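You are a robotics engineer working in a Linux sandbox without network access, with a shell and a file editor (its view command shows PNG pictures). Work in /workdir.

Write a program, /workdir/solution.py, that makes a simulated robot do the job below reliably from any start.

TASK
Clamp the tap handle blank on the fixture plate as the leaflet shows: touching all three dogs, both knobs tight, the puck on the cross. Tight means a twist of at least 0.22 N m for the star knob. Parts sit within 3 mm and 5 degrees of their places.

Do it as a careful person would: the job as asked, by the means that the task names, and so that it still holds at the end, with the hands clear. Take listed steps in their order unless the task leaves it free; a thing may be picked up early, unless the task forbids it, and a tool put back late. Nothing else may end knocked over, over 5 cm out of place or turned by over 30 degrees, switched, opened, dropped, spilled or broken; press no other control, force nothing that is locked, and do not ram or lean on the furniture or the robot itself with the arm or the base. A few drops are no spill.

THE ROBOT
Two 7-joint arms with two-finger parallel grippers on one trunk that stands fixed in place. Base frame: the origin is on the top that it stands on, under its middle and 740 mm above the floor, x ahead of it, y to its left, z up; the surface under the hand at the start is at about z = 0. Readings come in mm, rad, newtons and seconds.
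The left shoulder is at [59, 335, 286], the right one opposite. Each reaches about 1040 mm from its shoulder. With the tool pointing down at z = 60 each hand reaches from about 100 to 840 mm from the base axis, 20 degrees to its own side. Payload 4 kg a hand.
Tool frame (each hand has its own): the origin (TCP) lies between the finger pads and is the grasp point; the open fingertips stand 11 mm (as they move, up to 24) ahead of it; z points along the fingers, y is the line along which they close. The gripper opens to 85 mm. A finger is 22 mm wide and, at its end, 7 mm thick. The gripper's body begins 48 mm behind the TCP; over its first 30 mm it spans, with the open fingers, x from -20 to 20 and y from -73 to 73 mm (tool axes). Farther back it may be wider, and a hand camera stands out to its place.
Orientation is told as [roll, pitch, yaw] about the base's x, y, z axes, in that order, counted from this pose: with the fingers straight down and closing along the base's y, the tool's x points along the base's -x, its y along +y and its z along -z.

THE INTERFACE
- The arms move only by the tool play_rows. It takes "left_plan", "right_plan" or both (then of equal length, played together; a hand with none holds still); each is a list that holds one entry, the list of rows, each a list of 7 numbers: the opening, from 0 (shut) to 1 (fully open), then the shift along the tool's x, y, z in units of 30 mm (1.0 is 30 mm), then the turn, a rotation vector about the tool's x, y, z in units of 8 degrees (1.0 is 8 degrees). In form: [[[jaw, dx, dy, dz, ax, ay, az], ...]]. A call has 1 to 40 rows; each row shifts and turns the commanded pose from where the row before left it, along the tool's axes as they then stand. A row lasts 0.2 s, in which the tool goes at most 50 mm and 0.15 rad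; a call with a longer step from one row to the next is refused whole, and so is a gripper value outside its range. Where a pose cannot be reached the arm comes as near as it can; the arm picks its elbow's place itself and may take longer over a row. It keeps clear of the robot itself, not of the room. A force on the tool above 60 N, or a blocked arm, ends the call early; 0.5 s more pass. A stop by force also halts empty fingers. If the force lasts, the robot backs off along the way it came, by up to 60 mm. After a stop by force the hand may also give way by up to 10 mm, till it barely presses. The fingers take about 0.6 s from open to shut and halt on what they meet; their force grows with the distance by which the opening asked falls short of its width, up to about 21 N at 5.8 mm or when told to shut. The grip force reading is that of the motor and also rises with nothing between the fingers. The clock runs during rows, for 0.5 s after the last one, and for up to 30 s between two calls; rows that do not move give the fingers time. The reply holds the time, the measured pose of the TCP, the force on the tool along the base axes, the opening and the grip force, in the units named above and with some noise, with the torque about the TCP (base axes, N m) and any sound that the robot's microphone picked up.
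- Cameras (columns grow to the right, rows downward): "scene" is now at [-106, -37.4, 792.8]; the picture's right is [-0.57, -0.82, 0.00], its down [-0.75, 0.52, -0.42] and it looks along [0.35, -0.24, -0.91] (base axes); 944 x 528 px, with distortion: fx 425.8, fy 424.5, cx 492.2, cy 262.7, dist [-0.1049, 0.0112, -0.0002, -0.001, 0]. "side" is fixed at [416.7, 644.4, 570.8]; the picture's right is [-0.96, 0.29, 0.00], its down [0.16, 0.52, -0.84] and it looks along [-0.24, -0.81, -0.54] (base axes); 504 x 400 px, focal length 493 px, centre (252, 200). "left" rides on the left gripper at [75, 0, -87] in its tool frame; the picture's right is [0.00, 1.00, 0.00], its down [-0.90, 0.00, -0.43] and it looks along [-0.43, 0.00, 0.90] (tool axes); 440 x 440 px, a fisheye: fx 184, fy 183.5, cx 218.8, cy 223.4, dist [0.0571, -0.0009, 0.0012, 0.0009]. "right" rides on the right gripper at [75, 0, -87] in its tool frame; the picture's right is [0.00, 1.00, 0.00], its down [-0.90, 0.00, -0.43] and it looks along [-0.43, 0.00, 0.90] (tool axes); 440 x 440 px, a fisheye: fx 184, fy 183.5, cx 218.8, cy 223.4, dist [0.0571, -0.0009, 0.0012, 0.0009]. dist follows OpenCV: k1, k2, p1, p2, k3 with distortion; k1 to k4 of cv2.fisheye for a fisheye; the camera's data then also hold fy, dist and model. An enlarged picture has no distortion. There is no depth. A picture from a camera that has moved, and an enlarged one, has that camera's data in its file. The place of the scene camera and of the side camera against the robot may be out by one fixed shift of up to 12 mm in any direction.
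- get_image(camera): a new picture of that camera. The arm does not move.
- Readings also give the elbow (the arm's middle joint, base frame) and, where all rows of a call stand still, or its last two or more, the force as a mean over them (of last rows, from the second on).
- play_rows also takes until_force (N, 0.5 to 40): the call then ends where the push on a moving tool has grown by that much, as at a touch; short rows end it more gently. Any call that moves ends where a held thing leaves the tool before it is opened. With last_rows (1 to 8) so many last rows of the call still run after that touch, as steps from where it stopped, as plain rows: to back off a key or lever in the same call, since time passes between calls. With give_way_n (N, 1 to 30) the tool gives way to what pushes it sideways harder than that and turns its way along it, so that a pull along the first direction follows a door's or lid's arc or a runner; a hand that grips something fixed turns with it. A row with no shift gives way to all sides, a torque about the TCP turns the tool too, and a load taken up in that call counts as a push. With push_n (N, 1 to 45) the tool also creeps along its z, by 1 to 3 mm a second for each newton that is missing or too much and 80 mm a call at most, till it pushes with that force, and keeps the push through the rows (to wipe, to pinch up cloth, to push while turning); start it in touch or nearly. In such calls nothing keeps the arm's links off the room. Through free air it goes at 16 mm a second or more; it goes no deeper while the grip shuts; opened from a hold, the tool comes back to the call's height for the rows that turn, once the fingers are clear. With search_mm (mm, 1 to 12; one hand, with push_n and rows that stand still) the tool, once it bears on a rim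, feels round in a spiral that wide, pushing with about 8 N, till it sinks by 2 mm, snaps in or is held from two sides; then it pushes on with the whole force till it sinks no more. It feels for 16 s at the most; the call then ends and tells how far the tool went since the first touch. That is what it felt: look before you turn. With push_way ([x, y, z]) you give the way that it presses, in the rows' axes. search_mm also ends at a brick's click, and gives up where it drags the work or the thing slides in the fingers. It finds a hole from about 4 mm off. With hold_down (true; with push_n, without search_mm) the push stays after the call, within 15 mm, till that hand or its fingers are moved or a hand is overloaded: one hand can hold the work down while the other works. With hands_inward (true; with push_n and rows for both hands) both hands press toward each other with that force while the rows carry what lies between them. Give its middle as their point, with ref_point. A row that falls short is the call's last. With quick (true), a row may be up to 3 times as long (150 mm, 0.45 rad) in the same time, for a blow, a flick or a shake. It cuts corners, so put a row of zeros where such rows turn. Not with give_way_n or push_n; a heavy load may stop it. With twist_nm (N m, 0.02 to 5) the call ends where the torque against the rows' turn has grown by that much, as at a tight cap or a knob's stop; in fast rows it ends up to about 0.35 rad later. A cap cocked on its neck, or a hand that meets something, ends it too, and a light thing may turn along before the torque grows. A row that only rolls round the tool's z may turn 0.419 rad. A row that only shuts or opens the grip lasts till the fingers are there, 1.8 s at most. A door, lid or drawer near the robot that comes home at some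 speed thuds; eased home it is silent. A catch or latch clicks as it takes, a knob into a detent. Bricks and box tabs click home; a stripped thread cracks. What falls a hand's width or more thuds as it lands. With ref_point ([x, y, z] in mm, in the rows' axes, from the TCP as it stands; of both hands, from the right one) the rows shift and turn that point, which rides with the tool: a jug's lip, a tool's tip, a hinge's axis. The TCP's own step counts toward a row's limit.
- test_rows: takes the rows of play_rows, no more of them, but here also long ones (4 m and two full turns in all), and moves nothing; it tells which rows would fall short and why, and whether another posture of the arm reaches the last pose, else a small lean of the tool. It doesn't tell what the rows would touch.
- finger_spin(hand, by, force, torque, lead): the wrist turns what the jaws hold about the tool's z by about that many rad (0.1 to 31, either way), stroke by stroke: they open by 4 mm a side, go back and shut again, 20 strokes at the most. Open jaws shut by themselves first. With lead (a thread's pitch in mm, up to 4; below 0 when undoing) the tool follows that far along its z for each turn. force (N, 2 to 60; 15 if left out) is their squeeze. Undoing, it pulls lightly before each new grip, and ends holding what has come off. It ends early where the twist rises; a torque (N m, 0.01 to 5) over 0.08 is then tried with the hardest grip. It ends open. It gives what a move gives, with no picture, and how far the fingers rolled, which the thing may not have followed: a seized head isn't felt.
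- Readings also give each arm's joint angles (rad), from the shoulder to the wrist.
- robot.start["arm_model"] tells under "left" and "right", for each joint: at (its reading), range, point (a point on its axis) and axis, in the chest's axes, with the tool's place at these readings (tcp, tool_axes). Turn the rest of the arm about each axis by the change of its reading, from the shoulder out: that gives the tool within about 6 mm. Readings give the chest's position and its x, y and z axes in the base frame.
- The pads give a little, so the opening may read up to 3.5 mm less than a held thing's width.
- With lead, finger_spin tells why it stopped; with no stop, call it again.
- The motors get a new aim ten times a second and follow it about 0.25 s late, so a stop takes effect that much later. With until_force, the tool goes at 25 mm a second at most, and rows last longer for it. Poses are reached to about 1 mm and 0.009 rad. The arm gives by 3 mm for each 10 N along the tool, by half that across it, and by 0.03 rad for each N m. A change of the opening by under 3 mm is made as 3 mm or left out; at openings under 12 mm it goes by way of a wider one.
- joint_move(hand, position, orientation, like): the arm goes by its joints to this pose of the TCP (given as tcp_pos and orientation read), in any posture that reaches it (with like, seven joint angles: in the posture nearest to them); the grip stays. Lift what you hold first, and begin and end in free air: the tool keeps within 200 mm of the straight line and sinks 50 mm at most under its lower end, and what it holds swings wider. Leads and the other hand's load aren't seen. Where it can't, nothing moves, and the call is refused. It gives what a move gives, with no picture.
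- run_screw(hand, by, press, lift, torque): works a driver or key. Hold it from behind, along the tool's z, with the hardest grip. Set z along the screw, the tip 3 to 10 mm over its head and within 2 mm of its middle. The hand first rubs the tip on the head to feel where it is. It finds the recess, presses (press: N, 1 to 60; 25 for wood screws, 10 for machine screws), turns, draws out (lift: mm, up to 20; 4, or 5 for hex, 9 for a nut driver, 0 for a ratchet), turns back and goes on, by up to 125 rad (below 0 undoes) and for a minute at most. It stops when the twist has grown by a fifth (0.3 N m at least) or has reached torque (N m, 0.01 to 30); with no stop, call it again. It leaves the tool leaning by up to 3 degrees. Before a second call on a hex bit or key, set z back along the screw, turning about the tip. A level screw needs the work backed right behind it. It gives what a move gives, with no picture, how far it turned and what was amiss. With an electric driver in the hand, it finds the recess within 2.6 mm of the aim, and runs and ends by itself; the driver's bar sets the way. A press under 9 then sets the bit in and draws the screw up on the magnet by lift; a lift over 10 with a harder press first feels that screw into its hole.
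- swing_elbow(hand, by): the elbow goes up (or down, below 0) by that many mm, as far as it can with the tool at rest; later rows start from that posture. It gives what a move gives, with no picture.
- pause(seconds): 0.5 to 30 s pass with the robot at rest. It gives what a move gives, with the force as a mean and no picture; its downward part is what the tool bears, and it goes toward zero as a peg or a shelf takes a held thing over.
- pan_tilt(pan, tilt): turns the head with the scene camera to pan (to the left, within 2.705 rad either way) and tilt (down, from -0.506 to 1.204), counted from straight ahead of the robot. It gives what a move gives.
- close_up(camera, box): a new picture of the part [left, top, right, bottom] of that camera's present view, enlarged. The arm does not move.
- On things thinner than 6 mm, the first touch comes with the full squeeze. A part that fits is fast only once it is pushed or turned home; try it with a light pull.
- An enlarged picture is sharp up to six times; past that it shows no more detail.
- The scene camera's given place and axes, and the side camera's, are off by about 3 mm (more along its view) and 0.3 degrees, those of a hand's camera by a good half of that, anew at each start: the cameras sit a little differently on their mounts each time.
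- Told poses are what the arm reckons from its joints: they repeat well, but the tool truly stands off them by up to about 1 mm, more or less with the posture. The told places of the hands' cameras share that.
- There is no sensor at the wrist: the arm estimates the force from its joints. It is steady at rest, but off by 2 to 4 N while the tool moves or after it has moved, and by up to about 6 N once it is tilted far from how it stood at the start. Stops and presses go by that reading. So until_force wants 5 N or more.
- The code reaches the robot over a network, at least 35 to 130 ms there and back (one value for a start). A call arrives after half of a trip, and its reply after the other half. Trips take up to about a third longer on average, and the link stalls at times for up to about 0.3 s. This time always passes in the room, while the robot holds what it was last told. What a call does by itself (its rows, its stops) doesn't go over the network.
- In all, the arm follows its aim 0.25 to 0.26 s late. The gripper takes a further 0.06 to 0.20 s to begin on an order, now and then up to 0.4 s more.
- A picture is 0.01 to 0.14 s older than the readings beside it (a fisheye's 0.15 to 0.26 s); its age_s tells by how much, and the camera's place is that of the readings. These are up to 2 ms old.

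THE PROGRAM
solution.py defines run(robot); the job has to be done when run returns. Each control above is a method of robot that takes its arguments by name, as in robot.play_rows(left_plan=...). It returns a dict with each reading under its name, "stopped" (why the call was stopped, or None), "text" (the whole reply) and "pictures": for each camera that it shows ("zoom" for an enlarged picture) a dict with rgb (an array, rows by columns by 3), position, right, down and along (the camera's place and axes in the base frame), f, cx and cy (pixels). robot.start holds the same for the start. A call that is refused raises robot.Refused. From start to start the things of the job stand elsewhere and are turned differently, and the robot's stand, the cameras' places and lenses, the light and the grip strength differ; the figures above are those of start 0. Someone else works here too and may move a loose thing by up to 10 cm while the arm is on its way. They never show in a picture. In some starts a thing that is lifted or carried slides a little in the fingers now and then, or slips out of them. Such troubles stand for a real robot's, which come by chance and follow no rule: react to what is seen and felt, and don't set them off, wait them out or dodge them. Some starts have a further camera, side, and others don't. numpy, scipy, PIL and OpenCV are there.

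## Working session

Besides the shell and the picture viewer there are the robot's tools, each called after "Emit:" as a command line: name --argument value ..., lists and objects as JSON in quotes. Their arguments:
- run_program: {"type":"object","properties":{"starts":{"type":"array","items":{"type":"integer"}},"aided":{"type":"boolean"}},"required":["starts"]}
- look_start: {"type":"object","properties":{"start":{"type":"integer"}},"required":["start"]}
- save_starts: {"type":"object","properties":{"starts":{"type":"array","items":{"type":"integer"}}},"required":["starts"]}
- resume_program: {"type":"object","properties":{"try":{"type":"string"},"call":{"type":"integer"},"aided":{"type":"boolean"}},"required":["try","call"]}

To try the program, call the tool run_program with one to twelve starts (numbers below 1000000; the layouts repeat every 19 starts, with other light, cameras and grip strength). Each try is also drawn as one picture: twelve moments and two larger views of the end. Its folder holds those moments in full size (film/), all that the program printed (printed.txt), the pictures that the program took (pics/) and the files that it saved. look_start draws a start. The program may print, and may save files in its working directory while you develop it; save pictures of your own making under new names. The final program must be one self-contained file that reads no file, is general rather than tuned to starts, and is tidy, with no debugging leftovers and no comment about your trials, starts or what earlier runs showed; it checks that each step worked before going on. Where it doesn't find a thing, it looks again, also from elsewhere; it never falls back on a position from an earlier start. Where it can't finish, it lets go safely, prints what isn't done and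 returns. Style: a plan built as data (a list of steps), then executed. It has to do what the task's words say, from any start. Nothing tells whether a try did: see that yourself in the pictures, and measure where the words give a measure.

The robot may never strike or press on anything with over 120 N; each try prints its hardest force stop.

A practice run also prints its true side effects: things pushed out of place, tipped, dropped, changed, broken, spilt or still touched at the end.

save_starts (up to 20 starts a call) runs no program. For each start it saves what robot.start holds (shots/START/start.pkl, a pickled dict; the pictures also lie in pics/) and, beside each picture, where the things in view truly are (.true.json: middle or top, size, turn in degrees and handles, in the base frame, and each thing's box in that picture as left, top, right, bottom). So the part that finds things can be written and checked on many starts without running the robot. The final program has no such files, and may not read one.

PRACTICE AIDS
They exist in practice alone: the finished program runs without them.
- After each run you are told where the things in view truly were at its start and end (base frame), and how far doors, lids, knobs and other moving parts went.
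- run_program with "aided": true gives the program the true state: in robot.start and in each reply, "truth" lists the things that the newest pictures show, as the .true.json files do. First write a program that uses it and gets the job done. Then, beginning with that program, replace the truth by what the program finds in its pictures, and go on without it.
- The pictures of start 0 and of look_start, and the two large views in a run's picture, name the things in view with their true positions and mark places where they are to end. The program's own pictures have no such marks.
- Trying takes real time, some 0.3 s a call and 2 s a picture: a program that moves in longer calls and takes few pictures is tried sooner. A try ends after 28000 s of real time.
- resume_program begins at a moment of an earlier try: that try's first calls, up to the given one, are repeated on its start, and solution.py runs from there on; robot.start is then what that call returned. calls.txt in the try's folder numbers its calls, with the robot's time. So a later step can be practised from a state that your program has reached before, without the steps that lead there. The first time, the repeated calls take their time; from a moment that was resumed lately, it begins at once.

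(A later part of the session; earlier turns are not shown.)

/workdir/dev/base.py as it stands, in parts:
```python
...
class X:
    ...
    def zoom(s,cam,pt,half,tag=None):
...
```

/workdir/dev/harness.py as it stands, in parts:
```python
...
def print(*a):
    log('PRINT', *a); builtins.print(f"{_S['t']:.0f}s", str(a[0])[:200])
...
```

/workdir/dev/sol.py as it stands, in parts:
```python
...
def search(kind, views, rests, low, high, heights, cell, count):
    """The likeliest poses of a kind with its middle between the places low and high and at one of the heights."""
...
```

```bash
cd /workdir; cut -c1-260 runs/020_start16/log.txt | grep -v '  pic' | sed -n 176,200p; echo; cut -c1-290 runs/020_start9/log.txt | grep -v '  pic' | awk '/STEP put/{f=1} f' | sed -n 1,75p
```

```text
[ 283.8 c163]     L 3 jaw 71  -> [ 276.3 -191.8  107.4] [-0.1  0.3 89.8] F [-2.1 -0.2  3.1] Tz -0.07 w 71.2 j [ 1.1  0.8 -0.2  1.3  0.2  1.   0.3]  
[ 283.8 c163]  INSPECT strip [ 254.7 -196.6   22. ] T0.0 h-90.0 {'expected': True}
[ 289.9 c164]     L 27 jaw 71  -> [230.6 624.8 336.3] [   0.1   -0.1 -119.9] F [0.2 1.1 1.4] Tz -0.05 w 71.2 j [-0.3  0.1  0.8  1.7 -0.1  1.4  0.1]  
[ 294.7 c165]     R 21 jaw 64  -> [ 294.8 -208.9  178.5] [  0.3  -0.4 -90.7] F [ 1.1 -1.1 -0.5] Tz 0.0 w 64.0 j [ 0.2  0.1 -0.3  2.2  0.1  0.8  1. ]  
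[ 296.6 c167]     R 6 jaw 64  -> [ 205.4 -113.7  180.8] [  0.    0.2 -59.7] F [ 1.5 -0.7 -1.4] Tz -0.03 w 64.0 j [ 0.4  0.1 -0.6  2.2  0.1  0.8  1. ]  
[ 296.6 c168]   found strip [ 253.2 -200.2   20.8] T0.0 h-90.2 err [ 0.2  0.8 -1.2] trueT0 yaw90.0 [0.71]
[ 296.6 c168]  AGAIN [3.5, 1.34, 1.93]
[ 296.6 c168] STEP snug the strip at (-2, 34.5) cpu 39
[ 302.6 c169]     R 26 jaw 64  -> [ 229.2 -625.2  335.4] [ -0.3  -0.1 119.9] F [ 0.4 -0.7 -0.8] Tz 0.0 w 64.0 j [-0.6  0.1  0.5  1.7 -0.   1.4  0.1]  
[ 309.8 c170]     L 33 jaw 71  -> [ 251.9 -199.5  104.2] [-0.2 -0.1 89.7] F [-0.5 -0.7  2. ] Tz -0.09 w 71.2 j [ 1.2  0.8 -0.1  1.3  0.1  1.   0.3]  
[ 309.8 c171]  REVIEW strip moved [-0.  1. -0.] err [ 0.2  1.9 -1.2] trueT0 yaw90.0 [0.0, 0.0, 0.0, 0.25, 0.0, 0.0, 0.0, 0.0, 0.41, 0.6, 0.38, 0.85] lost []
[ 312.4 c172]     L 9 jaw 71 {'until_force': 7.0} -> [ 253.1 -199.7   66.8] [-0.2 -0.1 89.7] F [-0.5 -0.2  2.2] Tz 0.07 w 71.2 j [ 1.2  0.8 -0.1  1.4  0.1  0.9  0.3]  
[ 314.4 c173]     L 7 jaw 71 {'until_force': 7.0} -> [ 253.2 -199.3   41.8] [ 0.3 -0.2 89.7] F [0.4 0.7 3. ] Tz -0.06 w 71.2 j [ 1.2  0.9 -0.1  1.4  0.1  0.9  0.3]  
[ 315.9 c174]     L 4 jaw 71 {'until_force': 5} -> [ 267.4 -199.    42.1] [ 0.3 -0.2 89.7] F [-0.9  0.4  2.7] Tz -0.06 w 71.2 j [ 1.1  0.9 -0.1  1.4  0.1  0.9  0.3]  
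[ 317.4 c175]     L 5 jaw 71 {'push_n': 6, 'push_way': [-0.0, -1.0, -0.0]} -> [ 276.8 -192.8   41.8] [ 0.3 -0.2 89.7] F [-1.1  0.6  2. ] Tz 0.01 w 71.2 j [ 1.1  0.9 -0.1  1.4  0.1  0.9  0.3]  
[ 318.4 c176]     L 2 jaw 71  -> [ 270.2 -192.5   41.7] [ 0.2 -0.2 89.7] F [-0.1  0.8  1.5] Tz -0.04 w 71.2 j [ 1.1  0.9 -0.1  1.4  0.1  0.9  0.3]  
[ 319.6 c177]     L 3 jaw 71  -> [ 270.6 -192.3  106.8] [ 0.2 -0.2 89.7] F [-0.9  0.5  0.7] Tz -0.01 w 71.2 j [ 1.1  0.8 -0.1  1.3  0.1  1.   0.3]  
[ 319.6 c177]  INSPECT strip [ 254.7 -196.6   22. ] T0.0 h-90.0 {'expected': True}
[ 325.6 c178]     L 27 jaw 71  -> [227.9 626.4 331.5] [   0.4   -0.3 -120. ] F [-0.1  0.7  1.6] Tz 0.04 w 71.2 j [-0.1  0.1  1.   1.7 -0.1  1.4  0.1]  
[ 330.4 c179]     R 21 jaw 64  -> [ 290.4 -208.2  180. ] [  0.   -0.1 -89.7] F [ 2.2 -2.6 -2.7] Tz -0.07 w 64.0 j [ 0.2  0.1 -0.3  2.2  0.   0.8  1. ]  
[ 332.4 c181]     R 6 jaw 64  -> [ 389.1 -261.9  179.9] [   0.1   -0.2 -120.4] F [ 1.4 -0.5 -1.1] Tz -0.04 w 64.0 j [ 0.1  0.2 -0.2  2.   0.1  0.9  0.8]  
[ 332.4 c182]   found strip [ 253.1 -198.7   22. ] T0.0 h-90.3 err [0.1 2.3 0. ] trueT0 yaw90.0 [0.67]
[ 332.4 c182]  AGAIN [2.07, 1.37, 2.02]
[ 332.4 c182] STEP snug the strip at (-2, 34.5) cpu 39
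[ 336.6 c183]     R 17 jaw 64  -> [ 230.1 -625.   334.5] [ -0.3  -0.3 119.8] F [ 1.8 -1.1 -0.9] Tz 0.06 w 64.0 j [-0.6  0.1  0.5  1.7 -0.   1.4  0.1]  

[ 141.9 c75] STEP put the dog at (-135, 25) cpu 36
[ 141.9 c75]  PICK left dog [312.2 189.   29.2] T0.0 h12.1 cost 3.3 width 16 lean 15 15 to [154.4   5.6  18. ]
[ 145.1 c76]     L 5 jaw 25  -> [329.2 203.2 119.3] [ 0.1 14.9 41.9] F [-1.3  0.8  0. ] Tz 0.17 w 24.8 j [ 0.1  0.4 -0.2  2.1 -0.2  0.8  2.3]  
[ 145.1 c77]  REVIEW dog moved [-0.1  0.2  0. ] err [ 0.1  0.2 -0.8] trueT0 yaw-41.0 [0.0, 0.0, 0.0, 0.0, 0.0, 0.56, 0.0, 0.0, 0.0, 0.0, 0.0, 0.2] lost []
[ 147.9 c78]     L 10 jaw 25 {'until_force': 7.0} -> [321.4 197.4  80.3] [ 0.2 14.9 40.9] F [-0.8 -0.4  0.5] Tz 0.07 w 24.8 j [ 0.1  0.5 -0.2  2.2 -0.2  0.6  2.4]  
[ 149.7 c79]     L 6 jaw 25 {'until_force': 7.0} -> [315.5 192.8  56.6] [-0.3 15.  40.8] F [-0.9  0.   0.6] Tz 0.0 w 25.2 j [ 0.1  0.5 -0.2  2.2 -0.2  0.5  2.4]  
[ 150.9 c80]     L 1 jaw 0  -> [315.5 192.8  56.7] [-0.3 15.  40.8] F [-0.8 -0.2  0.9] Tz 0.0 w 15.6 j [ 0.1  0.5 -0.2  2.2 -0.2  0.5  2.4]  
[ 152.2 c81]     L 3 jaw 0  -> [315.5 193.1 132.7] [-0.3 15.  40.8] F [-1.6  0.2 -1.6] Tz 0.04 w 0.0 j [ 0.1  0.3 -0.2  2.2 -0.2  0.8  2.3] stopped in row 3 (left hand): the held thing left the tool; the commanded pose is now the measured one 
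[ 152.2 c81] PRINT Trouble with "put the dog at (-135, 25)": the dog slipped out of the fingers
[ 153.2 c82]     L 1 jaw 9  -> [315.5 193.1 132.6] [-0.3 15.  40.8] F [-1.6  0.2 -1.6] Tz 0.04 w 10.0 j [ 0.1  0.3 -0.2  2.2 -0.2  0.8  2.3]  
[ 153.2 c82]  HANDVIEW [311.8 189.8  20. ] 131.31370849898477
[ 154.6 c83]     L 4 jaw 9  -> [317.8 192.7 162.4] [-0.2  0.2 30.2] F [-1.4  0.4 -1.3] Tz 0.0 w 10.0 j [ 0.3  0.2 -0.2  2.2  0.   0.8  2.1]  
[ 154.6 c84]  INSPECT dog [295.6 199.9  24.6] T95.0 h-40.0 {}
[ 157.4 c85]     L 3 jaw 9  -> [328.5 194.9 115.6] [ 0.2 -0.1 29.7] F [-2.   1.3 -0.4] Tz 0.08 w 10.0 j [ 0.3  0.3 -0.2  2.2  0.1  0.6  2. ]  
[ 159.3 c87]     L 6 jaw 9  -> [371.3 171.9 118.2] [15.2  0.  60.1] F [-1.3 -1.3 -1.4] Tz 0.06 w 10.0 j [ 0.5  0.5 -0.   1.9  0.   1.   1.6]  
[ 159.3 c88]   identify 0.45 dog [297.1 201.8  20.5] T90.0 h-124.9
[ 159.3 c88]   found dog [297.1 201.8  20.5] T90.0 h-124.9 err [0.1 0.8 0.5] trueT90 yaw55.0 [0.43]
[ 159.3 c88] STEP put the dog at (-135, 25) cpu 38
[ 159.3 c88]  PICK right dog [263.3 349.4  30.9] T0.0 h-3.3 cost 4.3 width 16 lean 15 15 to [154.4   5.6  18. ]
[ 166.1 c89]     L 25 jaw 9  -> [229.9 625.6 334.4] [   0.2   -0.2 -120.1] F [ 0.3 -1.1 -1.2] Tz 0.0 w 10.0 j [-0.2  0.1  0.9  1.7 -0.1  1.4  0.1]  
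[ 172.7 c90]     R 29 jaw 25  -> [271.9 339.6 121.5] [  0.  -15.  131.6] F [ 1.4 -0.3  0.3] Tz 0.01 w 24.4 j [ 1.2  1.   0.   0.8 -0.3  1.2 -1.9]  
[ 172.7 c91]  REVIEW dog moved [-0.7 -0.3  0. ] err [-0.3  0.1  0.9] trueT0 yaw93.0 [0.0, 0.0, 0.0, 0.0, 0.3, 0.58, 0.0, 0.0, 0.0, 0.0, 0.0, 0.0] lost []
[ 175.4 c92]     R 10 jaw 25 {'until_force': 7.0} -> [264.3 347.1  82.9] [ -0.1 -15.  133.7] F [ 0.4  0.  -0.1] Tz 0.01 w 24.4 j [ 1.2  1.1  0.   0.8 -0.3  1.2 -1.9]  
[ 177.4 c93]     R 7 jaw 25 {'until_force': 7.0} -> [260.1 352.   57.8] [ -0.1 -15.  133.7] F [ 2.  -0.2  0.5] Tz 0.07 w 24.4 j [ 1.2  1.1  0.   0.8 -0.3  1.1 -1.9]  
[ 178.4 c94]     R 1 jaw 0  -> [260.  352.1  57.8] [ -0.1 -15.  133.7] F [ 1.9 -0.2  0.7] Tz 0.07 w 15.9 j [ 1.2  1.1  0.   0.8 -0.3  1.1 -1.9]  
[ 179.6 c95]     R 3 jaw 0  -> [260.  352.1 132.6] [ -0.1 -15.1 133.7] F [ 1.1 -0.4 -0.4] Tz 0.01 w 15.9 j [ 1.2  1.1  0.   0.7 -0.3  1.3 -1.9]  
[ 182.4 c96]     R 11 jaw 0  -> [151.5   5.9 134.3] [  0.2 -14.9 169.2] F [ 1.6 -0.6  1.6] Tz 0.04 w 15.9 j [ 0.9  0.4 -0.2  2.  -0.2  0.8 -1.1]  
[ 182.4 c97]  HOLD dog shift [0. 0. 0.] turn [0. 0. 0.] | old err [-0.7  0.1  1.4] trueT1 yaw129.0 | new err [-0.7  0.1  1.4] trueT1 yaw129.0 sup 0.5 0.64
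[ 183.8 c99]     R 2 jaw 0  -> [151.3   6.6 133.7] [  0.1 -14.9 169.7] F [ 1.4 -1.5  0.7] Tz -0.03 w 15.9 j [ 0.9  0.4 -0.2  2.  -0.2  0.8 -1.1]  
[ 187.3 c100]     R 15 jaw 0 {'until_force': 7.0} -> [150.3   6.9  68.5] [ -0.3 -15.  169.3] F [0.9 0.2 1. ] Tz 0.07 w 15.9 j [ 0.9  0.6 -0.2  2.1 -0.3  0.6 -1.1]  
[ 188.3 c101]     R 2 jaw 0  -> [151.4   6.3  66.9] [  0.3 -15.4 169.2] F [0.8 0.9 0.4] Tz 0.11 w 15.9 j [ 0.9  0.6 -0.2  2.1 -0.3  0.6 -1.1]  
[ 190.1 c102]     R 6 jaw 0 {'until_force': 6} -> [150.7   6.4  49.9] [ -0.2 -15.  169.3] F [ 1.4 -0.6  1.7] Tz -0.05 w 15.9 j [ 0.9  0.6 -0.2  2.1 -0.3  0.5 -1. ] stopped in row 6 (right hand): the force on the tool changed by as much as was asked; the commanded pose now lies on the row's
[ 190.1 c102]  LOWER left 0.8 plate moved [0.5 0.3] 0.06
[ 191.4 c103]     R 1 jaw 25  -> [150.7   6.4  49.9] [ -0.2 -15.  169.3] F [ 1.3 -0.3  1.5] Tz -0.06 w 25.6 j [ 0.9  0.6 -0.2  2.1 -0.3  0.5 -1. ]  
[ 192.6 c104]     R 3 jaw 25  -> [168.2   2.8 113.9] [ -0.2 -15.  169.3] F [ 0.3 -0.1  0.5] Tz -0.09 w 25.6 j [ 0.9  0.5 -0.2  2.1 -0.2  0.7 -1.1]  
[ 192.6 c104]  INSPECT dog [154.5   5.7  23. ] T0.0 h169.3 {'expected': np.True_}
[ 194.7 c105]     R 7 jaw 25  -> [135.5  -4.5 123.5] [  -0.1    0.  -150.1] F [1.3 0.  0.5] Tz 0.05 w 25.6 j [ 1.2  0.4 -0.2  2.1  0.1  0.7 -1. ]  
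[ 197.2 c107]     R 9 jaw 25  -> [134.4 -33.8 122.8] [  0.2  -0.1 150.2] F [ 0.6 -0.9 -0.2] Tz 0.02 w 25.6 j [ 1.3  0.3  0.   2.2 -0.   0.6 -1.8]  
[ 197.2 c108]   found dog [154.3   5.8  22.5] T0.0 h174.9 err [-0.7 -0.2  0.5] trueT0 yaw129.0 [0.7]
[ 197.2 c108] STEP put the dog at (-45, 70) cpu 39
[ 197.2 c108]  PICK left dog [245.9 235.2  30. ] T0.0 h-1.5 cost 4.6 width 16 lean 15 15 to [255.4   7.5  18. ]
[ 202.6 c109]     R 22 jaw 25  -> [ 227.8 -625.2  337.2] [ -0.1   0.  119.8] F [ 1.5  0.2 -0.7] Tz -0.04 w 25.6 j [-0.3  0.1  0.8  1.7 -0.1  1.4  0.1]  
[ 206.0 c110]     L 14 jaw 25  -> [264.  234.5 120.4] [ -0.1 -15.1 178.5] F [-0.7  0.5 -2.2] Tz 0.04 w 24.8 j [ 0.6  0.3  0.3  2.3 -0.2  0.8 -0.1]  
[ 206.0 c111]  REVIEW dog moved [-0.1  0.3  0. ] err [-0.2  0.5  0. ] trueT0 yaw-98.0 [0.0, 0.0, 0.0, 0.0, 0.0, 0.6, 0.0, 0.0, 0.0, 0.0, 0.22, 0.0] lost []
[ 208.6 c112]     L 9 jaw 25 {'until_force': 7.0} -> [255.1 236.1  82.6] [   0.2  -15.3 -178. ] F [-0.1  0.1 -0.5] Tz -0.02 w 24.8 j [ 0.5  0.4  0.3  2.3 -0.3  0.7 -0. ]  
[ 210.6 c113]     L 7 jaw 25 {'until_force': 7.0} -> [249.3 235.6  57.4] [   0.2  -15.  -177.7] F [ 0.3 -1.3  0.8] Tz 0.0 w 24.8 j [ 0.5  0.5  0.2  2.4 -0.4  0.6  0. ]  
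[ 211.6 c114]     L 1 jaw 0  -> [249.4 235.6  57.6] [   0.2  -14.9 -177.7] F [ 0.4 -1.1  1.2] Tz 0.0 w 15.6 j [ 0.5  0.5  0.2  2.4 -0.4  0.6  0. ]  
[ 212.9 c115]     L 3 jaw 0  -> [249.1 235.3 133.1] [  -0.1  -14.7 -177.6] F [-1.3 -1.3 -1.6] Tz 0.12 w 0.0 j [ 0.6  0.3  0.3  2.3 -0.2  0.9 -0.2] stopped in row 3 (left hand): the held thing left the tool; the commanded pose is now the measured one 
[ 212.9 c115] PRINT Trouble with "put the dog at (-45, 70)": the dog slipped out of the fingers
[ 214.0 c116]     L 1 jaw 9  -> [249.1 235.3 133. ] [  -0.1  -14.7 -177.6] F [-1.3 -1.3 -1.6] Tz 0.12 w 10.0 j [ 0.6  0.3  0.3  2.3 -0.2  0.9 -0.2]  
[ 214.0 c116]  HANDVIEW [245.7 235.2  20. ] 131.31370849898477
[ 215.2 c117]     L 3 jaw 9  -> [266.6 241.1 182. ] [  -7.7  -13.1 -176.5] F [-1.6 -0.9 -2.1] Tz 0.0 w 10.0 j [ 0.7  0.2  0.3  2.2 -0.   1.1 -0.4]  
[ 215.2 c118]  INSPECT dog [261.5 182.3  17.2] T0.0 h0.0 {}
[ 218.5 c119]     L 3 jaw 9  -> [259.6 190.5 133.9] [  -9.5  -11.6 -176.1] F [-1.5  0.6  0. ] Tz 0.14 w 10.0 j [ 0.8  0.3  0.2  2.2 -0.1  0.9 -0.6]  
[ 220.5 c121]     L 6 jaw 9  -> [242.8 122.6 138.8] [ -1.8 -15.  150.6] F [-0.9  0.1 -2.1] Tz 0.15 w 10.0 j [ 0.8  0.4  0.1  2.1 -0.1  1.  -0.2]  
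[ 220.5 c122]   identify 0.57 dog [261.5 182.3  28.4] T179.5 h-177.6
[ 220.5 c122]   found dog [261.5 182.3  28.4] T179.5 h-177.6 err [-0.5  0.3 -1.6] trueT180 yaw-6.0 [0.57]
[ 220.5 c122] STEP put the dog at (-45, 70) cpu 43
[ 220.5 c122]  PARK ['dog [297.1 201.8  20.5] T90.0 h-124.9', 'dog [261.5 182.3  28.4] T179.5 h-177.6', 'post [243.5 168.7  33.8] T0.0 h0.4', 'post [316.4 246.4  33.1] T0.0 h1.0']
[ 220.5 c122]  PICK right dog [297.1 201.8  20.5] T90.0 h-124.9 cost 8.5 width 16 lean 0 0 to [ 257.7 -118.4   26. ]
[ 226.6 c123]     L 18 jaw 9  -> [229.3 625.3 334.3] [   0.2    0.1 -119.7] F [-0.9 -0.7 -0.4] Tz 0.03 w 10.0 j [-0.3  0.1  0.8  1.7 -0.1  1.4  0.1]  
[ 233.8 c124]     R 32 jaw 25  -> [298.  201.  110.8] [  0.   -0.2 -35. ] F [ 1.1 -1.9  0.8] Tz -0.04 w 25.6 j [ 1.   0.8 -0.3  1.3  0.3  1.1  1.2]  
[ 233.8 c125]  REVIEW dog moved [-1.5 -0.9  0. ] err [-0.4 -0.   0.5] trueT90 yaw56.0 [0.0, 0.0, 0.0, 0.0, 0.0, 0.0, 0.0, 0.01, 0.34, 0.57, 0.0, 0.4] lost []
[ 236.5 c126]     R 10 jaw 25 {'until_force': 7.0} -> [298.  199.2  69.4] [ -0.2   0.3 -34. ] F [ 1.6 -1.7  0.5] Tz 0.08 w 25.6 j [ 1.   0.9 -0.3  1.3  0.3  1.   1.2]  
[ 238.5 c127]     R 7 jaw 25 {'until_force': 7.0} -> [297.5 199.2  43.9] [  0.    0.  -33.8] F [ 0.1 -1.3  0.6] Tz 0.08 w 25.6 j [ 1.   0.9 -0.3  1.3  0.3  0.9  1.2]  
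[ 239.7 c128]     R 1 jaw 0  -> [297.5 199.3  44. ] [  0.    0.  -33.8] F [ 0.  -1.3  0.9] Tz 0.09 w 15.2 j [ 1.   0.9 -0.3  1.3  0.3  0.9  1.2]  
[ 240.9 c129]     R 3 jaw 0  -> [296.7 199.4 120.1] [  0.   -0.1 -33.7] F [ 2.3 -1.3 -0.5] Tz 0.01 w 15.2 j [ 1.   0.8 -0.4  1.2  0.3  1.1  1.2]  
[ 246.3 c130]     R 24 jaw 0  -> [ 258.4 -118.6  118.5] [ -0.2   0.3 154.1] F [ 0.7 -0.9 -1.1] Tz 0.06 w 14.8 j [ 1.2  0.3  0.5  2.3 -0.2  0.6 -1. ]  
[ 246.3 c131]  HOLD dog shift [0. 0. 0.] turn [0. 0. 0.] | old err [-0.1 -0.7  1.1] trueT90 yaw-134.0 | new err [-0.1 -0.7  1.1] trueT90 yaw-134.0 sup 0.54 0.63
[ 247.7 c133]     R 2 jaw 0  -> [ 258.5 -119.7  118.6] [  0.   -0.2 154.6] F [ 1.4 -0.4 -1.3] Tz 0.0 w 14.8 j [ 1.2  0.3  0.5  2.3 -0.2  0.6 -1. ]  
[ 251.1 c134]     R 14 jaw 0 {'until_force': 7.0} -> [ 258.6 -120.3   54.7] [  0.1  -0.1 154.1] F [ 0.9 -2.4  0.5] Tz -0.05 w 14.8 j [ 1.   0.5  0.3  2.4 -0.4  0.4 -0.8]  
[ 252.1 c135]     R 2 jaw 0  -> [ 258.  -119.2   53.3] [ -0.1   0.2 154.4] F [ 1.1 -0.4 -0.3] Tz -0.09 w 14.8 j [ 1.   0.5  0.3  2.4 -0.4  0.3 -0.8]  
[ 253.2 c136]     R 3 jaw 0 {'until_force': 6} -> [ 258.3 -118.9   50.4] [ -0.2   0.2 154.4] F [ 1.8 -2.4  1.2] Tz -0.05 w 14.8 j [ 1.   0.5  0.3  2.4 -0.4  0.3 -0.8] stopped in row 3 (right hand): the force on the tool changed by as much as was asked; the commanded pose now lies on the ro
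[ 253.2 c136]  LOWER left 1.0 plate moved [-0.8 -0.7] -0.02
[ 254.2 c137]     R 1 jaw 25  -> [ 258.3 -118.9   50.4] [ -0.2   0.2 154.4] F [ 1.5 -2.4  0.2] Tz -0.06 w 24.8 j [ 1.   0.5  0.3  2.4 -0.4  0.3 -0.8]  
```

```bash
cd /workdir; cut -c1-290 runs/020_start9/log.txt | grep -v '  pic' | awk '/STEP put/{f=1} f' | sed -n 76,175p
```

```text
[ 255.4 c138]     R 3 jaw 25  -> [ 258.1 -119.1  115.2] [ -0.2   0.1 154.4] F [ 1.2 -2.2  0.3] Tz -0.04 w 24.8 j [ 1.2  0.3  0.5  2.3 -0.2  0.6 -1. ]  
[ 255.4 c138]  INSPECT dog [ 260.7 -120.    27. ] T89.8 h-160.6 {'expected': np.False_}
[ 256.4 c139]     R 2 jaw 25  -> [252.5 -89.8 120. ] [ -0.1   0.2 154.5] F [ 0.1 -2.   0. ] Tz -0.06 w 24.8 j [ 1.3  0.3  0.5  2.2 -0.2  0.6 -1.1]  
[ 258.9 c141]     R 9 jaw 25  -> [201.4 -70.8 120.8] [   0.     0.1 -150.2] F [ 1.1 -1.7  1.2] Tz 0.0 w 24.8 j [ 1.2  0.3  0.2  2.3 -0.1  0.6 -0.5]  
[ 258.9 c142]   identify 0.65 dog [ 258.  -123.7   25.6] T89.3 h25.9
[ 258.9 c142]   found dog [ 258.  -123.7   25.6] T89.3 h25.9 err [-1.  -0.7 -0.4] trueT90 yaw-116.0 [0.64]
[ 258.9 c142] STEP put the dog at (-45, 70) cpu 45
[ 258.9 c142]  PICK right dog [ 258.  -123.7   25.6] T89.3 h25.9 cost 18.2 width 16 lean 44 45 to [254.6   6.8  18. ]
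[ 263.0 c143]     R 12 jaw 25  -> [ 337.2 -161.2  111.9] [ -0.1 -44.3 154.3] F [1.  1.6 2.1] Tz 0.12 w 24.8 j [ 0.4  0.8  0.3  1.8 -0.6  1.4 -0.2]  
[ 263.0 c144]  REVIEW dog moved [1.5 0.5 0. ] err [ 0.5 -0.2 -0.4] trueT90 yaw-116.0 [0.0, 0.0, 0.0, 0.0, 0.0, 0.0, 0.0, 0.0, 0.0, 0.4, 0.0, 0.63] lost []
[ 266.8 c145]     R 15 jaw 25 {'until_force': 7.0} -> [ 295.5 -140.1   65.4] [  0.2 -44.6 154.5] F [ 1.3 -0.1  0.8] Tz 0.07 w 24.8 j [ 0.4  0.8  0.3  1.9 -0.7  1.3 -0.1]  
[ 268.8 c146]     R 7 jaw 25 {'until_force': 7.0} -> [ 280.4 -133.1   46.6] [  0.  -44.2 155.2] F [1.7 1.3 1.5] Tz 0.17 w 24.8 j [ 0.4  0.9  0.3  1.9 -0.7  1.2 -0.1]  
[ 269.8 c147]     R 1 jaw 0  -> [ 280.4 -133.1   46.6] [ -0.1 -44.2 155.2] F [1.8 1.9 1.8] Tz 0.22 w 15.6 j [ 0.4  0.9  0.3  1.9 -0.7  1.2 -0.1]  
[ 271.0 c148]     R 3 jaw 0  -> [ 281.1 -132.8  117.1] [ -0.1 -44.2 155.3] F [ 1.4 -0.3  0.3] Tz 0.07 w 15.6 j [ 0.5  0.7  0.3  1.9 -0.6  1.3 -0.2]  
[ 276.8 c149]     R 26 jaw 0  -> [273.   -2.5 128.6] [ -0.2  45.1 -25.9] F [1.  0.5 0.9] Tz 0.03 w 15.6 j [ 0.2  0.8 -0.5  1.7 -0.3  1.1  2.3]  
[ 276.8 c150]  HOLD dog shift [0. 0. 0.] turn [0. 0. 0.] | old err [-0.6  0.4  1.2] trueT1 yaw8.0 | new err [-0.6  0.4  1.2] trueT1 yaw8.0 sup 0.5 0.62
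[ 278.1 c152]     R 2 jaw 0  -> [274.2  -1.2 128.4] [ -0.3  45.1 -26. ] F [ 2.7 -0.1  0.3] Tz 0.08 w 15.6 j [ 0.2  0.8 -0.5  1.7 -0.3  1.1  2.3]  
[ 281.5 c153]     R 14 jaw 0 {'until_force': 7.0} -> [275.5  -1.3  65.1] [  0.4  44.8 -25.4] F [ 1.  -0.5  1.9] Tz 0.04 w 15.6 j [ 0.2  1.  -0.5  1.8 -0.3  1.   2.3]  
[ 282.5 c154]     R 2 jaw 0  -> [274.7  -1.2  63. ] [  0.4  44.8 -25.4] F [2.2 0.  2.2] Tz 0.13 w 15.6 j [ 0.2  1.  -0.5  1.8 -0.3  0.9  2.3]  
[ 284.3 c155]     R 6 jaw 0 {'until_force': 6} -> [274.3  -1.3  46.3] [ -0.6  45.3 -25.7] F [-0.3 -1.   3.5] Tz 0.05 w 15.6 j [ 0.2  1.  -0.5  1.7 -0.3  0.9  2.3] stopped in row 6 (right hand): the force on the tool changed by as much as was asked; the commanded pose now lies on the row's 
[ 284.3 c155]  LOWER left 0.7 plate moved [1.4 0.8] -0.04
[ 285.3 c156]     R 1 jaw 25  -> [274.3  -1.3  46.1] [ -0.6  45.3 -25.7] F [ 0.2 -0.5  2.4] Tz 0.07 w 24.4 j [ 0.2  1.  -0.5  1.7 -0.3  0.9  2.3]  
[ 286.7 c157]     R 4 jaw 25  -> [335.7 -29.9 112.8] [ -0.5  45.2 -25.7] F [0.  0.8 1.5] Tz 0.14 w 24.4 j [ 0.1  0.9 -0.5  1.6 -0.2  1.2  2.3]  
[ 286.7 c157]  INSPECT dog [255.5   7.4  23. ] T0.0 h-25.3 {'expected': np.True_}
[ 289.3 c158]     R 10 jaw 25  -> [273.   -3.3 122.9] [  0.    0.2 -29.9] F [ 2.6 -0.7  0.6] Tz 0.0 w 24.4 j [ 0.8  0.5 -0.3  2.   0.2  0.7  1.5]  
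[ 291.4 c160]     R 6 jaw 25  -> [338.7  19.8 124. ] [  0.2  -0.1 -60. ] F [-0.5 -1.9  1.6] Tz 0.02 w 24.4 j [ 0.8  0.5 -0.1  1.8  0.1  0.8  1.1]  
[ 291.4 c161]   found dog [255.3   7.3  22.8] T0.0 h-27.8 err [-0.7  0.3  0.8] trueT0 yaw8.0 [0.69]
[ 291.4 c161] STEP put the dog at (90, 70) cpu 46
[ 291.4 c161]  PARK ['dog [261.5 182.3  28.4] T179.5 h-177.6', 'post [243.5 168.7  33.8] T0.0 h0.4']
[ 291.4 c161]  PICK right dog [261.5 182.3  28.4] T179.5 h-177.6 cost 20.1 width 9.5 lean 45 45 to [ 271.8 -133.4   26. ]
[ 297.4 c162]     R 12 jaw 18  -> [343.2 178.8 111.5] [ 0.1 45.  -1.8] F [0.5 0.1 2. ] Tz 0.02 w 18.4 j [ 0.7  1.3 -0.5  0.5 -0.1  1.8  2.2]  
[ 297.4 c163]  REVIEW dog moved [-1.   0.9  0. ] err [-1.4  1.3 -1.6] trueT180 yaw-6.0 [0.0, 0.0, 0.0, 0.0, 0.0, 0.0, 0.0, 0.22, 0.0, 0.0, 0.48, 0.0] lost []
[ 300.8 c164]     R 13 jaw 18 {'until_force': 7.0} -> [300.8 182.9  71.5] [ 0.7 44.9 -0.4] F [1.5 0.2 1.5] Tz -0.02 w 18.4 j [ 0.7  1.3 -0.5  0.7 -0.1  1.6  2.2]  
[ 302.6 c165]     R 6 jaw 18 {'until_force': 7.0} -> [283.2 183.3  53.3] [ 0.7 44.9  0.1] F [1.7 1.7 1.9] Tz 0.19 w 18.4 j [ 0.7  1.3 -0.5  0.8 -0.1  1.6  2.2]  
[ 303.8 c166]     R 1 jaw 0  -> [283.1 182.5  53.7] [ 0.8 45.1  0.2] F [1.8 0.2 1. ] Tz -0.01 w 9.6 j [ 0.7  1.3 -0.6  0.8 -0.1  1.6  2.2]  
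[ 305.1 c167]     R 3 jaw 0  -> [283.6 182.8 130.9] [ 0.8 45.1  0.2] F [ 2.3  0.1 -0.3] Tz 0.01 w 9.6 j [ 0.7  1.2 -0.6  0.8 -0.1  1.7  2.1]  
[ 312.2 c168]     R 33 jaw 0  -> [ 278.2 -153.1  118.1] [  0.  -44.9 109.2] F [ 2.1 -0.1  1.6] Tz 0.3 w 9.6 j [ 0.2  0.6  0.3  2.4 -1.   1.1 -0.1]  
[ 312.2 c169]  HOLD dog shift [0. 0. 0.] turn [0. 0. 0.] | old err [-2.   1.3 -0.6] trueT90 yaw13.0 | new err [-2.   1.3 -0.6] trueT90 yaw13.0 sup 0.43 0.47
[ 313.6 c171]     R 2 jaw 0  -> [ 277.7 -154.3  117.8] [  0.  -45.  109.2] F [ 1.  -1.1  1.6] Tz 0.18 w 9.6 j [ 0.1  0.6  0.3  2.4 -1.   1.1 -0.1]  
[ 317.0 c172]     R 14 jaw 0 {'until_force': 7.0} -> [ 277.2 -153.9   55.1] [  0.1 -44.9 109.2] F [0.7 0.7 2. ] Tz 0.16 w 9.6 j [ 0.1  0.8  0.3  2.4 -1.2  1.   0.1]  
[ 318.0 c173]     R 2 jaw 0  -> [ 279.4 -154.    53.2] [ -0.2 -45.4 109.9] F [1.1 0.  1.9] Tz 0.15 w 9.6 j [ 0.1  0.8  0.3  2.4 -1.2  1.   0.1]  
[ 319.2 c174]     R 3 jaw 0 {'until_force': 6} -> [ 277.8 -154.8   47.5] [  0.1 -44.9 109.2] F [ 1.1 -1.   2.4] Tz 0.12 w 9.6 j [ 0.1  0.8  0.3  2.4 -1.2  1.   0.1] stopped in row 3 (right hand): the force on the tool changed by as much as was asked; the commanded pose now lies on the row'
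[ 319.2 c174]  LOWER left -1.2 plate moved [-0.5 -1.4] 0.12
[ 320.4 c175]     R 1 jaw 18  -> [ 277.9 -154.8   47.5] [  0.  -44.9 109.2] F [ 1.3 -1.   2.4] Tz 0.14 w 18.4 j [ 0.1  0.8  0.3  2.4 -1.2  1.   0.1]  
[ 321.8 c176]     R 4 jaw 18  -> [ 298.9 -216.6  112.5] [ -0.1 -44.9 109.3] F [ 1.  -0.8  1.1] Tz 0.02 w 18.4 j [ 0.   0.6  0.4  2.3 -0.9  1.1 -0.1]  
[ 321.8 c176]  INSPECT dog [ 269.6 -131.4   24.8] T90.1 h-116.1 {'expected': np.False_}
[ 325.2 c177]     R 14 jaw 18  -> [269.8 -79.3 119.4] [  -0.2   -0.1 -179.7] F [ 1.6 -1.   0.6] Tz 0.01 w 18.4 j [ 1.   0.3  0.2  2.2 -0.1  0.6 -0.7]  
[ 327.8 c179]     R 9 jaw 18  -> [229.8 -64.  117.9] [   0.3   -0.2 -119.9] F [ 2.3 -1.2  0.5] Tz 0.04 w 18.4 j [ 1.   0.3 -0.   2.2  0.   0.6  0. ]  
[ 327.8 c180]   identify 0.61 dog [ 272.4 -132.5   25.4] T90.3 h-79.7
[ 327.8 c180]   found dog [ 272.4 -132.5   25.4] T90.3 h-79.7 err [-0.6 -0.5 -0.6] trueT90 yaw18.0 [0.6]
[ 327.8 c180] STEP put the dog at (90, 70) cpu 50
[ 327.8 c180]  PICK right dog [ 272.4 -132.5   25.4] T90.3 h-79.7 cost 17.5 width 16 lean 45 45 to [377.1 -52.1  18. ]
[ 331.5 c181]     R 11 jaw 25  -> [244.7 -46.6 111.9] [ -0.2 -45.2 -72.1] F [ 0.4 -1.9 -1. ] Tz 0.0 w 25.2 j [ 1.3  0.8 -0.1  1.6  0.4  1.4  0.3]  
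[ 331.5 c182]  REVIEW dog moved [-0.  -0.5  0. ] err [-0.7 -1.  -0.6] trueT90 yaw18.0 [0.0, 0.0, 0.31, 0.23, 0.0, 0.0, 0.0, 0.0, 0.0, 0.0, 0.0, 0.57] lost []
[ 335.2 c183]     R 15 jaw 25 {'until_force': 7.0} -> [259.1 -94.4  62.8] [ -0.1 -45.2 -72.7] F [ 0.2 -2.5 -0.5] Tz 0.12 w 25.2 j [ 1.2  0.9 -0.1  1.8  0.5  1.2  0.2]  
[ 337.0 c184]     R 6 jaw 25 {'until_force': 7.0} -> [ 265.3 -111.2   45.6] [ -0.1 -45.2 -72.7] F [ 0.8 -1.2  0.6] Tz 0.02 w 25.2 j [ 1.2  0.9 -0.1  1.8  0.5  1.2  0.2]  
[ 338.2 c185]     R 1 jaw 0  -> [ 265.5 -110.9   45.7] [  0.5 -45.4 -73.2] F [ 1.6 -1.6  0.2] Tz -0.05 w 15.9 j [ 1.2  0.9 -0.1  1.8  0.5  1.2  0.2]  
[ 339.4 c186]     R 3 jaw 0  -> [ 266.  -110.6  116.4] [  0.3 -45.5 -72.9] F [ 0.9 -0.2  0.1] Tz -0.05 w 15.9 j [ 1.2  0.7 -0.1  1.8  0.5  1.3  0.3]  
[ 345.0 c187]     R 25 jaw 0  -> [365.9 -35.9 128.2] [  0.3  44.7 124.6] F [ 0.8 -1.3  0.2] Tz -0.04 w 15.9 j [ 1.7  0.9  0.8  1.6  0.1  1.1 -2.1]  
[ 345.0 c188]  HOLD dog shift [-0.5 -0.   1.7] turn [-0.  10.8  0. ] | old err [ 0.2 -0.5 -0.7] trueT1 yaw145.0 | new err [ 1.4 -2.3 -2.1] trueT1 yaw145.0 sup 0.17 0.61
[ 346.6 c190]     R 3 jaw 0  -> [366.  -36.8 128.4] [ -0.3  34.4 124.2] F [ 0.2 -1.6  0.6] Tz 0.11 w 15.9 j [ 1.6  0.8  0.7  1.7  0.1  1.  -2. ]  
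[ 349.8 c191]     R 13 jaw 0 {'until_force': 7.0} -> [365.3 -35.8  69.7] [  0.1  34.2 124.4] F [ 1.4 -0.8 -0.3] Tz 0.06 w 15.9 j [ 1.6  0.9  0.7  1.7  0.   0.9 -2. ]  
[ 350.8 c192]     R 2 jaw 0  -> [366.5 -36.1  66.9] [  0.1  34.2 124.4] F [ 1.5 -1.1 -0.5] Tz 0.08 w 15.9 j [ 1.5  0.9  0.7  1.7  0.   0.9 -2. ]  
[ 352.0 c193]     R 6 jaw 0 {'until_force': 6} -> [366.3 -36.9  61.7] [  0.2  34.2 124.4] F [ 0.8 -2.2  1.2] Tz 0.1 w 15.9 j [ 1.5  0.9  0.7  1.7  0.   0.9 -2. ] stopped in row 3 (right hand): the force on the tool changed by as much as was asked; the commanded pose now lies on the row's l
[ 353.1 c194]     R 5 jaw 0 {'until_force': 6} -> [366.2 -36.8  61.7] [  0.1  34.2 124.4] F [ 0.4 -1.1  0.3] Tz 0.1 w 15.9 j [ 1.5  0.9  0.7  1.7  0.   0.9 -2. ] stopped in row 2 (right hand): the force on the tool changed by as much as was asked; the commanded pose now lies on the row's l
[ 353.1 c194]  LOWER left 11.5 plate moved [-1.1  1.4] -0.04
[ 363.8 c195]     R 3 jaw 0 {'push_n': 10, 'search_mm': 4, 'push_way': [-0.56, -0.0, 0.83]} -> [369.1 -39.   50. ] [  0.6  36.2 124.7] F [ 1.2 -1.3  1.5] Tz 0.03 w 15.9 j [ 1.6  1.   0.7  1.7  0.   0.9 -2. ] stopped in row 3 (right hand): it sank and bears again, or is held from two sides;
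[ 363.8 c195]  SEARCH sank 11.7
[ 364.8 c196]     R 1 jaw 25  -> [369.1 -39.1  49.9] [  0.5  36.2 124.7] F [ 1.3 -1.   1.2] Tz 0.03 w 25.6 j [ 1.6  1.   0.7  1.7  0.   0.9 -2. ]  
[ 366.0 c197]     R 3 jaw 25  -> [343.5  -0.4 114.5] [  0.5  36.2 124.7] F [ 2.3 -1.9 -0.1] Tz -0.13 w 25.6 j [ 1.6  0.9  0.7  1.6  0.   1.1 -2. ]  
[ 366.0 c197]  INSPECT dog [379.2 -54.1  22.7] T0.0 h124.4 {'expected': np.True_}
[ 366.0 c197] PRINT Trouble with "put the dog at (90, 70)": no free way for the right hand
[ 366.0 c197]  HANDVIEW [379.2 -54.1  20. ] 131.31370849898477
[ 366.0 c197] PRINT Trouble with "put the dog at (90, 70)": no free way for the right hand
[ 366.0 c197]  OVERVIEW
[ 366.0 c197] PRINT Trouble with "put the dog at (90, 70)": no free way for the right hand
[ 366.0 c197]  OVERVIEW
[ 366.0 c197] PRINT Trouble with "put the dog at (90, 70)": no free way for the right hand
[ 366.0 c197]  OVERVIEW
[ 366.0 c197] PRINT Trouble with "put the dog at (90, 70)": no free way for the right hand
[ 366.0 c197]  OVERVIEW
[ 366.0 c197] PRINT Trouble with "put the dog at (90, 70)": no free way for the right hand
[ 366.0 c197]  OVERVIEW
[ 366.0 c197] PRINT Trouble with "put the dog at (90, 70)": no free way for the right hand
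[ 366.0 c197] PRINT Trouble on the way to rest: no free way for the right hand
[ 366.0 c197] PRINT Not done: put the dog at (90, 70); put the strip at (-2, 34.5); snug the strip at (-2, 34.5); put the blank at (-2, 34.5); snug the blank at (-2, 34.5); put the post at (-90, -65); put the post at (90, -65); put the bar at (-90, -20); put the bar at (90, -20); put the k
```

```bash
cd /workdir; ls runs/020_start9/pics | tail -8; cat dev/ed.py dev/build.sh dev/deploy.sh; sed -n 1,60p dev/vt.py
```

```text
212_zoom.json
212_zoom.png
215_zoom.json
215_zoom.png
221_zoom.json
221_zoom.png
222_zoom.json
222_zoom.png
def sub(f,a,b,n=1):
    f='/workdir/src/'+[x for x in __import__('os').listdir('/workdir/src') if x.startswith(f)][0]
    s=open(f).read(); assert s.count(a)==n,(f,a,s.count(a)); open(f,'w').write(s.replace(a,b))
def between(f,a,b,new):
    f='/workdir/src/'+[x for x in __import__('os').listdir('/workdir/src') if x.startswith(f)][0]
    s=open(f).read(); assert s.count(a)==1,(f,a,s.count(a)); i=s.index(a); j=s.index(b,i+1) if b else len(s); open(f,'w').write(s[:i]+new+s[j:])
#!/bin/bash
cd /workdir; cat src/p[0-9]_*.py > dev/sol.py
#!/bin/bash
cd /workdir; dev/build.sh; cat dev/sol.py dev/harness.py > solution.py; python -c "import ast;ast.parse(open('solution.py').read())"; python -m pyflakes dev/sol.py 2>/dev/null
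import sys,time
from sol import *
import sol
from data import *
from mont import mont
np.set_printoptions(precision=2,suppress=True,linewidth=170)
NAMES={'fixture plate':'plate','brass stop dog':'dog','fiberboard spoil strip':'strip','walnut tap handle blank':'blank','touch-off puck':'puck','heel post':'post','clamp bar':'bar','star knob':'knob','fixture leaflet':'leaflet','pin board':'board'}
ZC=dict(dog=4,post=9,knob=11.5,puck=8,strip=4,blank=12)
def thing_of(t):
    k=NAMES[t['name']]; x,y,z=t['centre']; yaw=t['yaw']
    if k=='plate': return Thing(k,shift(x,y)@turn(Z,yaw))
    if k in('board','rack'): return Thing(k,shift(x,y)@turn(Z,yaw+90))
    if k=='leaflet': return Thing(k,shift(x,y)@turn(Z,yaw+90)@shift(-92)@turn(Y,-59.))
    if k=='bar': return Thing(k,shift(x,y,z-6)@turn(Z,yaw+90)@shift(4.5))
    return Thing(k,shift(x,y,z-ZC[k])@turn(Z,yaw))
class S:
    def __init__(s,start):
        s.d=load(start); s.cams={}; s.views=[]
        for r in s.d['log']:
            if r['tag']=='raw': continue
            if r['cam'] not in s.cams:
                c=Camera.__new__(Camera); c.correction=np.eye(4); l=np.log(s.d['start']['pictures'][r['cam']]['rgb'].reshape(-1,3)+8.0); c.cast=np.median(l-l[:,1:2],0); c.name=r['cam']
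                c.stiffness=0.3/np.repeat([2.0,0.003] if r['cam']!='scene' else [8.0,0.005],3)**2; s.cams[r['cam']]=c
        s.truth=[t for t in s.d['truth'] if t['name'] in NAMES]
    def view(s,r):
        if 'view' not in r:
            v=r['view']=View(s.cams[r['cam']],r['pic'])
            if r['tool'] is not None:
                b=gripper_balls(85); v.cover(np.c_[carry(r['tool'],b[:,:3]),b[:,3]])
        return r['view']
    def tag(s,tag,cam=None): return [s.view(r) for r in s.d['log'] if r['tag']==tag and cam in(None,r['cam'])]
    def near(s,t): return [s.view(r) for r in s.d['log'] if 'at' in r and norm(r['at'][:2]-t['centre'][:2])<3]
    def true(s,k): return [t for t in s.truth if NAMES[t['name']]==k]
def draw(view,things,scale=1,crop=None,base=None):
    im=cv2.resize(view.rgb if base is None else base,None,fx=scale,fy=scale,interpolation=cv2.INTER_CUBIC)
    for t in things:
        p,_=outline(t.kind,t.pose,view.eye,1.5 if EXTENT[t.kind]<80 else 3)
        for u in (view.project(p)+0.5)*scale-0.5:
            if np.abs(u).max()<1e4: cv2.circle(im,(int(round(u[0]*8)),int(round(u[1]*8))),6,(0,255,0),-1,cv2.LINE_AA,3)
    if crop:
        u=(view.project(things[0].centre[None])[0]+0.5)*scale
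        im=cv2.getRectSubPix(im,(crop,crop),(float(u[0]),float(u[1])))
    return im
import pickle
def C(start):
    s=S(start); c=pickle.load(open('/workdir/dev/calib.pkl','rb'))[start]
    for k,v in c['cams'].items(): s.cams[k].correction=v
    s.plate=Thing('plate',c['plate']); return s

class FakeCell:
    def __init__(s,start):
        s.reply=dict(start); s.world=World(); s.arms=[Arm(s,k,start) for k in("left","right")]
        s.trunk=[Thing("mast",np.eye(4))]+[a.column for a in s.arms]
        for a in s.arms: s.put(a,a.rest)
    def put(s,a,pose):
        s.reply[a.side+'_joint angles']=a.solve(pose,a.posture(pose)[0]); s.reply[a.side+'_tcp_pos']=origin(pose)
        s.reply[a.side+'_orientation']=Rotation.from_matrix((pose@DOWN)[:3,:3]).as_euler('xyz')

    arms_for=Cell.arms_for
```

View /workdir/runs/020_start9/film.png

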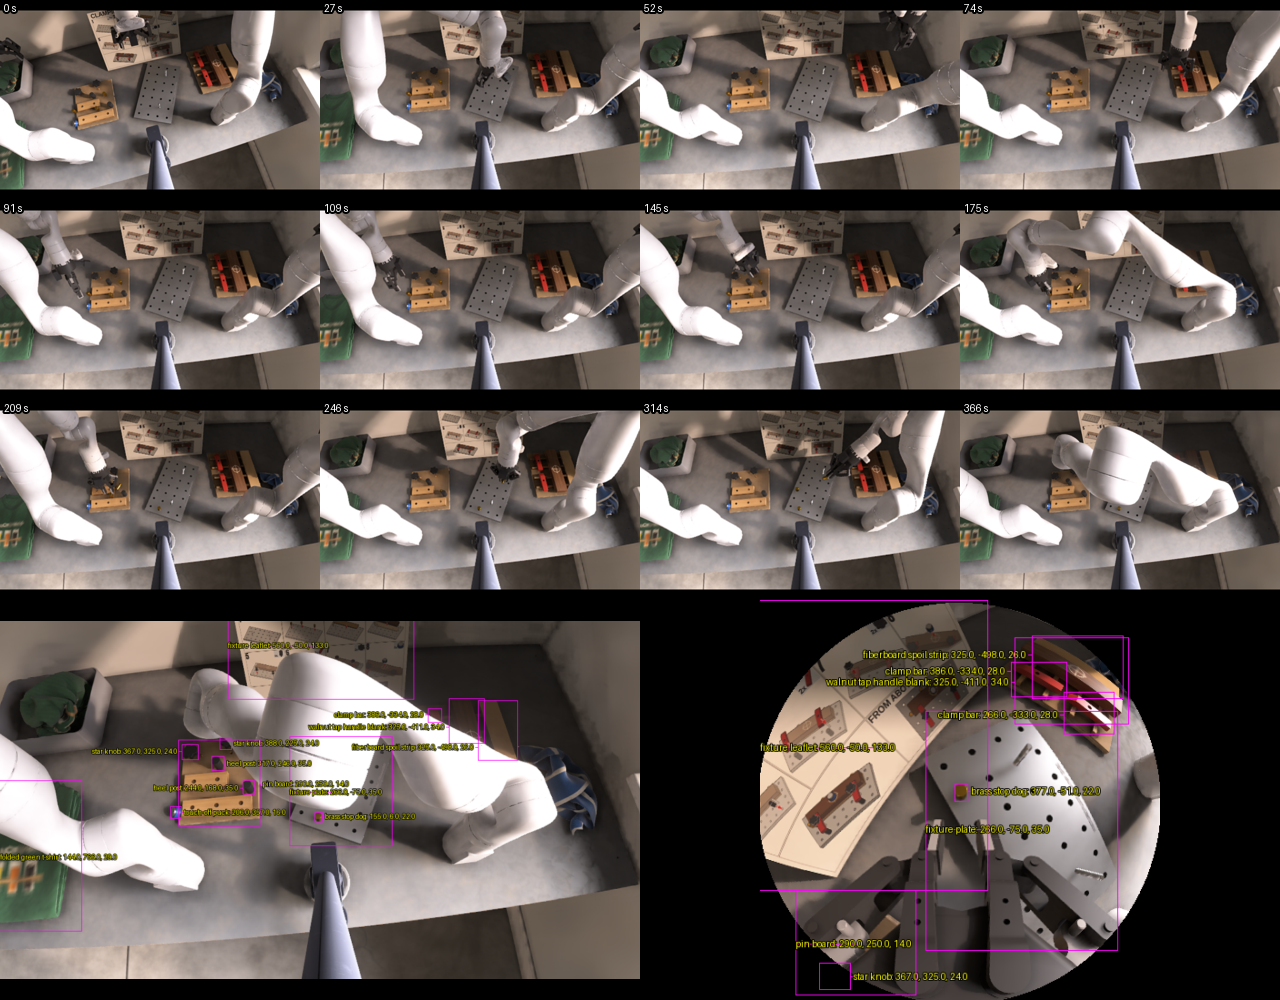

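```bash
cd /workdir; grep -n 'close_up' runs/020_start9/calls.txt | tail -8; ls runs/020_start9/pics/*zoom.png | tail -22 | xargs -n1 basename | tr '\n' ' '; python - <<'E'
import sys; sys.path.insert(0,'dev')
import glob,cv2,numpy as np
fs=sorted(glob.glob('runs/020_start9/pics/*zoom.png'))
import re
log=open('runs/020_start9/log.txt').read().splitlines()
idx=[int(re.search(r'pic (\d+)',log[i-1]).group(1)) for i,l in enumerate(log) if ' HOLD ' in l]
print(idx,len(fs))
ims=[cv2.resize(cv2.imread(fs[i-1]),(400,400)) for i in idx]
while len(ims)%3: ims.append(ims[0]*0)
cv2.imwrite('/tmp/a.png',np.vstack([np.hstack(ims[i:i+3]) for i in range(0,len(ims),3)]))
E
```

```text
163:163 297.5 s close_up
169:169 312.3 s close_up
170:170 312.6 s close_up
178:178 325.3 s close_up
180:180 327.8 s close_up
182:182 331.6 s close_up
188:188 345.1 s close_up
189:189 345.3 s close_up
135_zoom.png 143_zoom.png 145_zoom.png 148_zoom.png 152_zoom.png 159_zoom.png 160_zoom.png 168_zoom.png 170_zoom.png 173_zoom.png 179_zoom.png 180_zoom.png 189_zoom.png 191_zoom.png 194_zoom.png 200_zoom.png 201_zoom.png 210_zoom.png 212_zoom.png 215_zoom.png 221_zoom.png 222_zoom.png [44, 53, 58, 63, 68] 69
```

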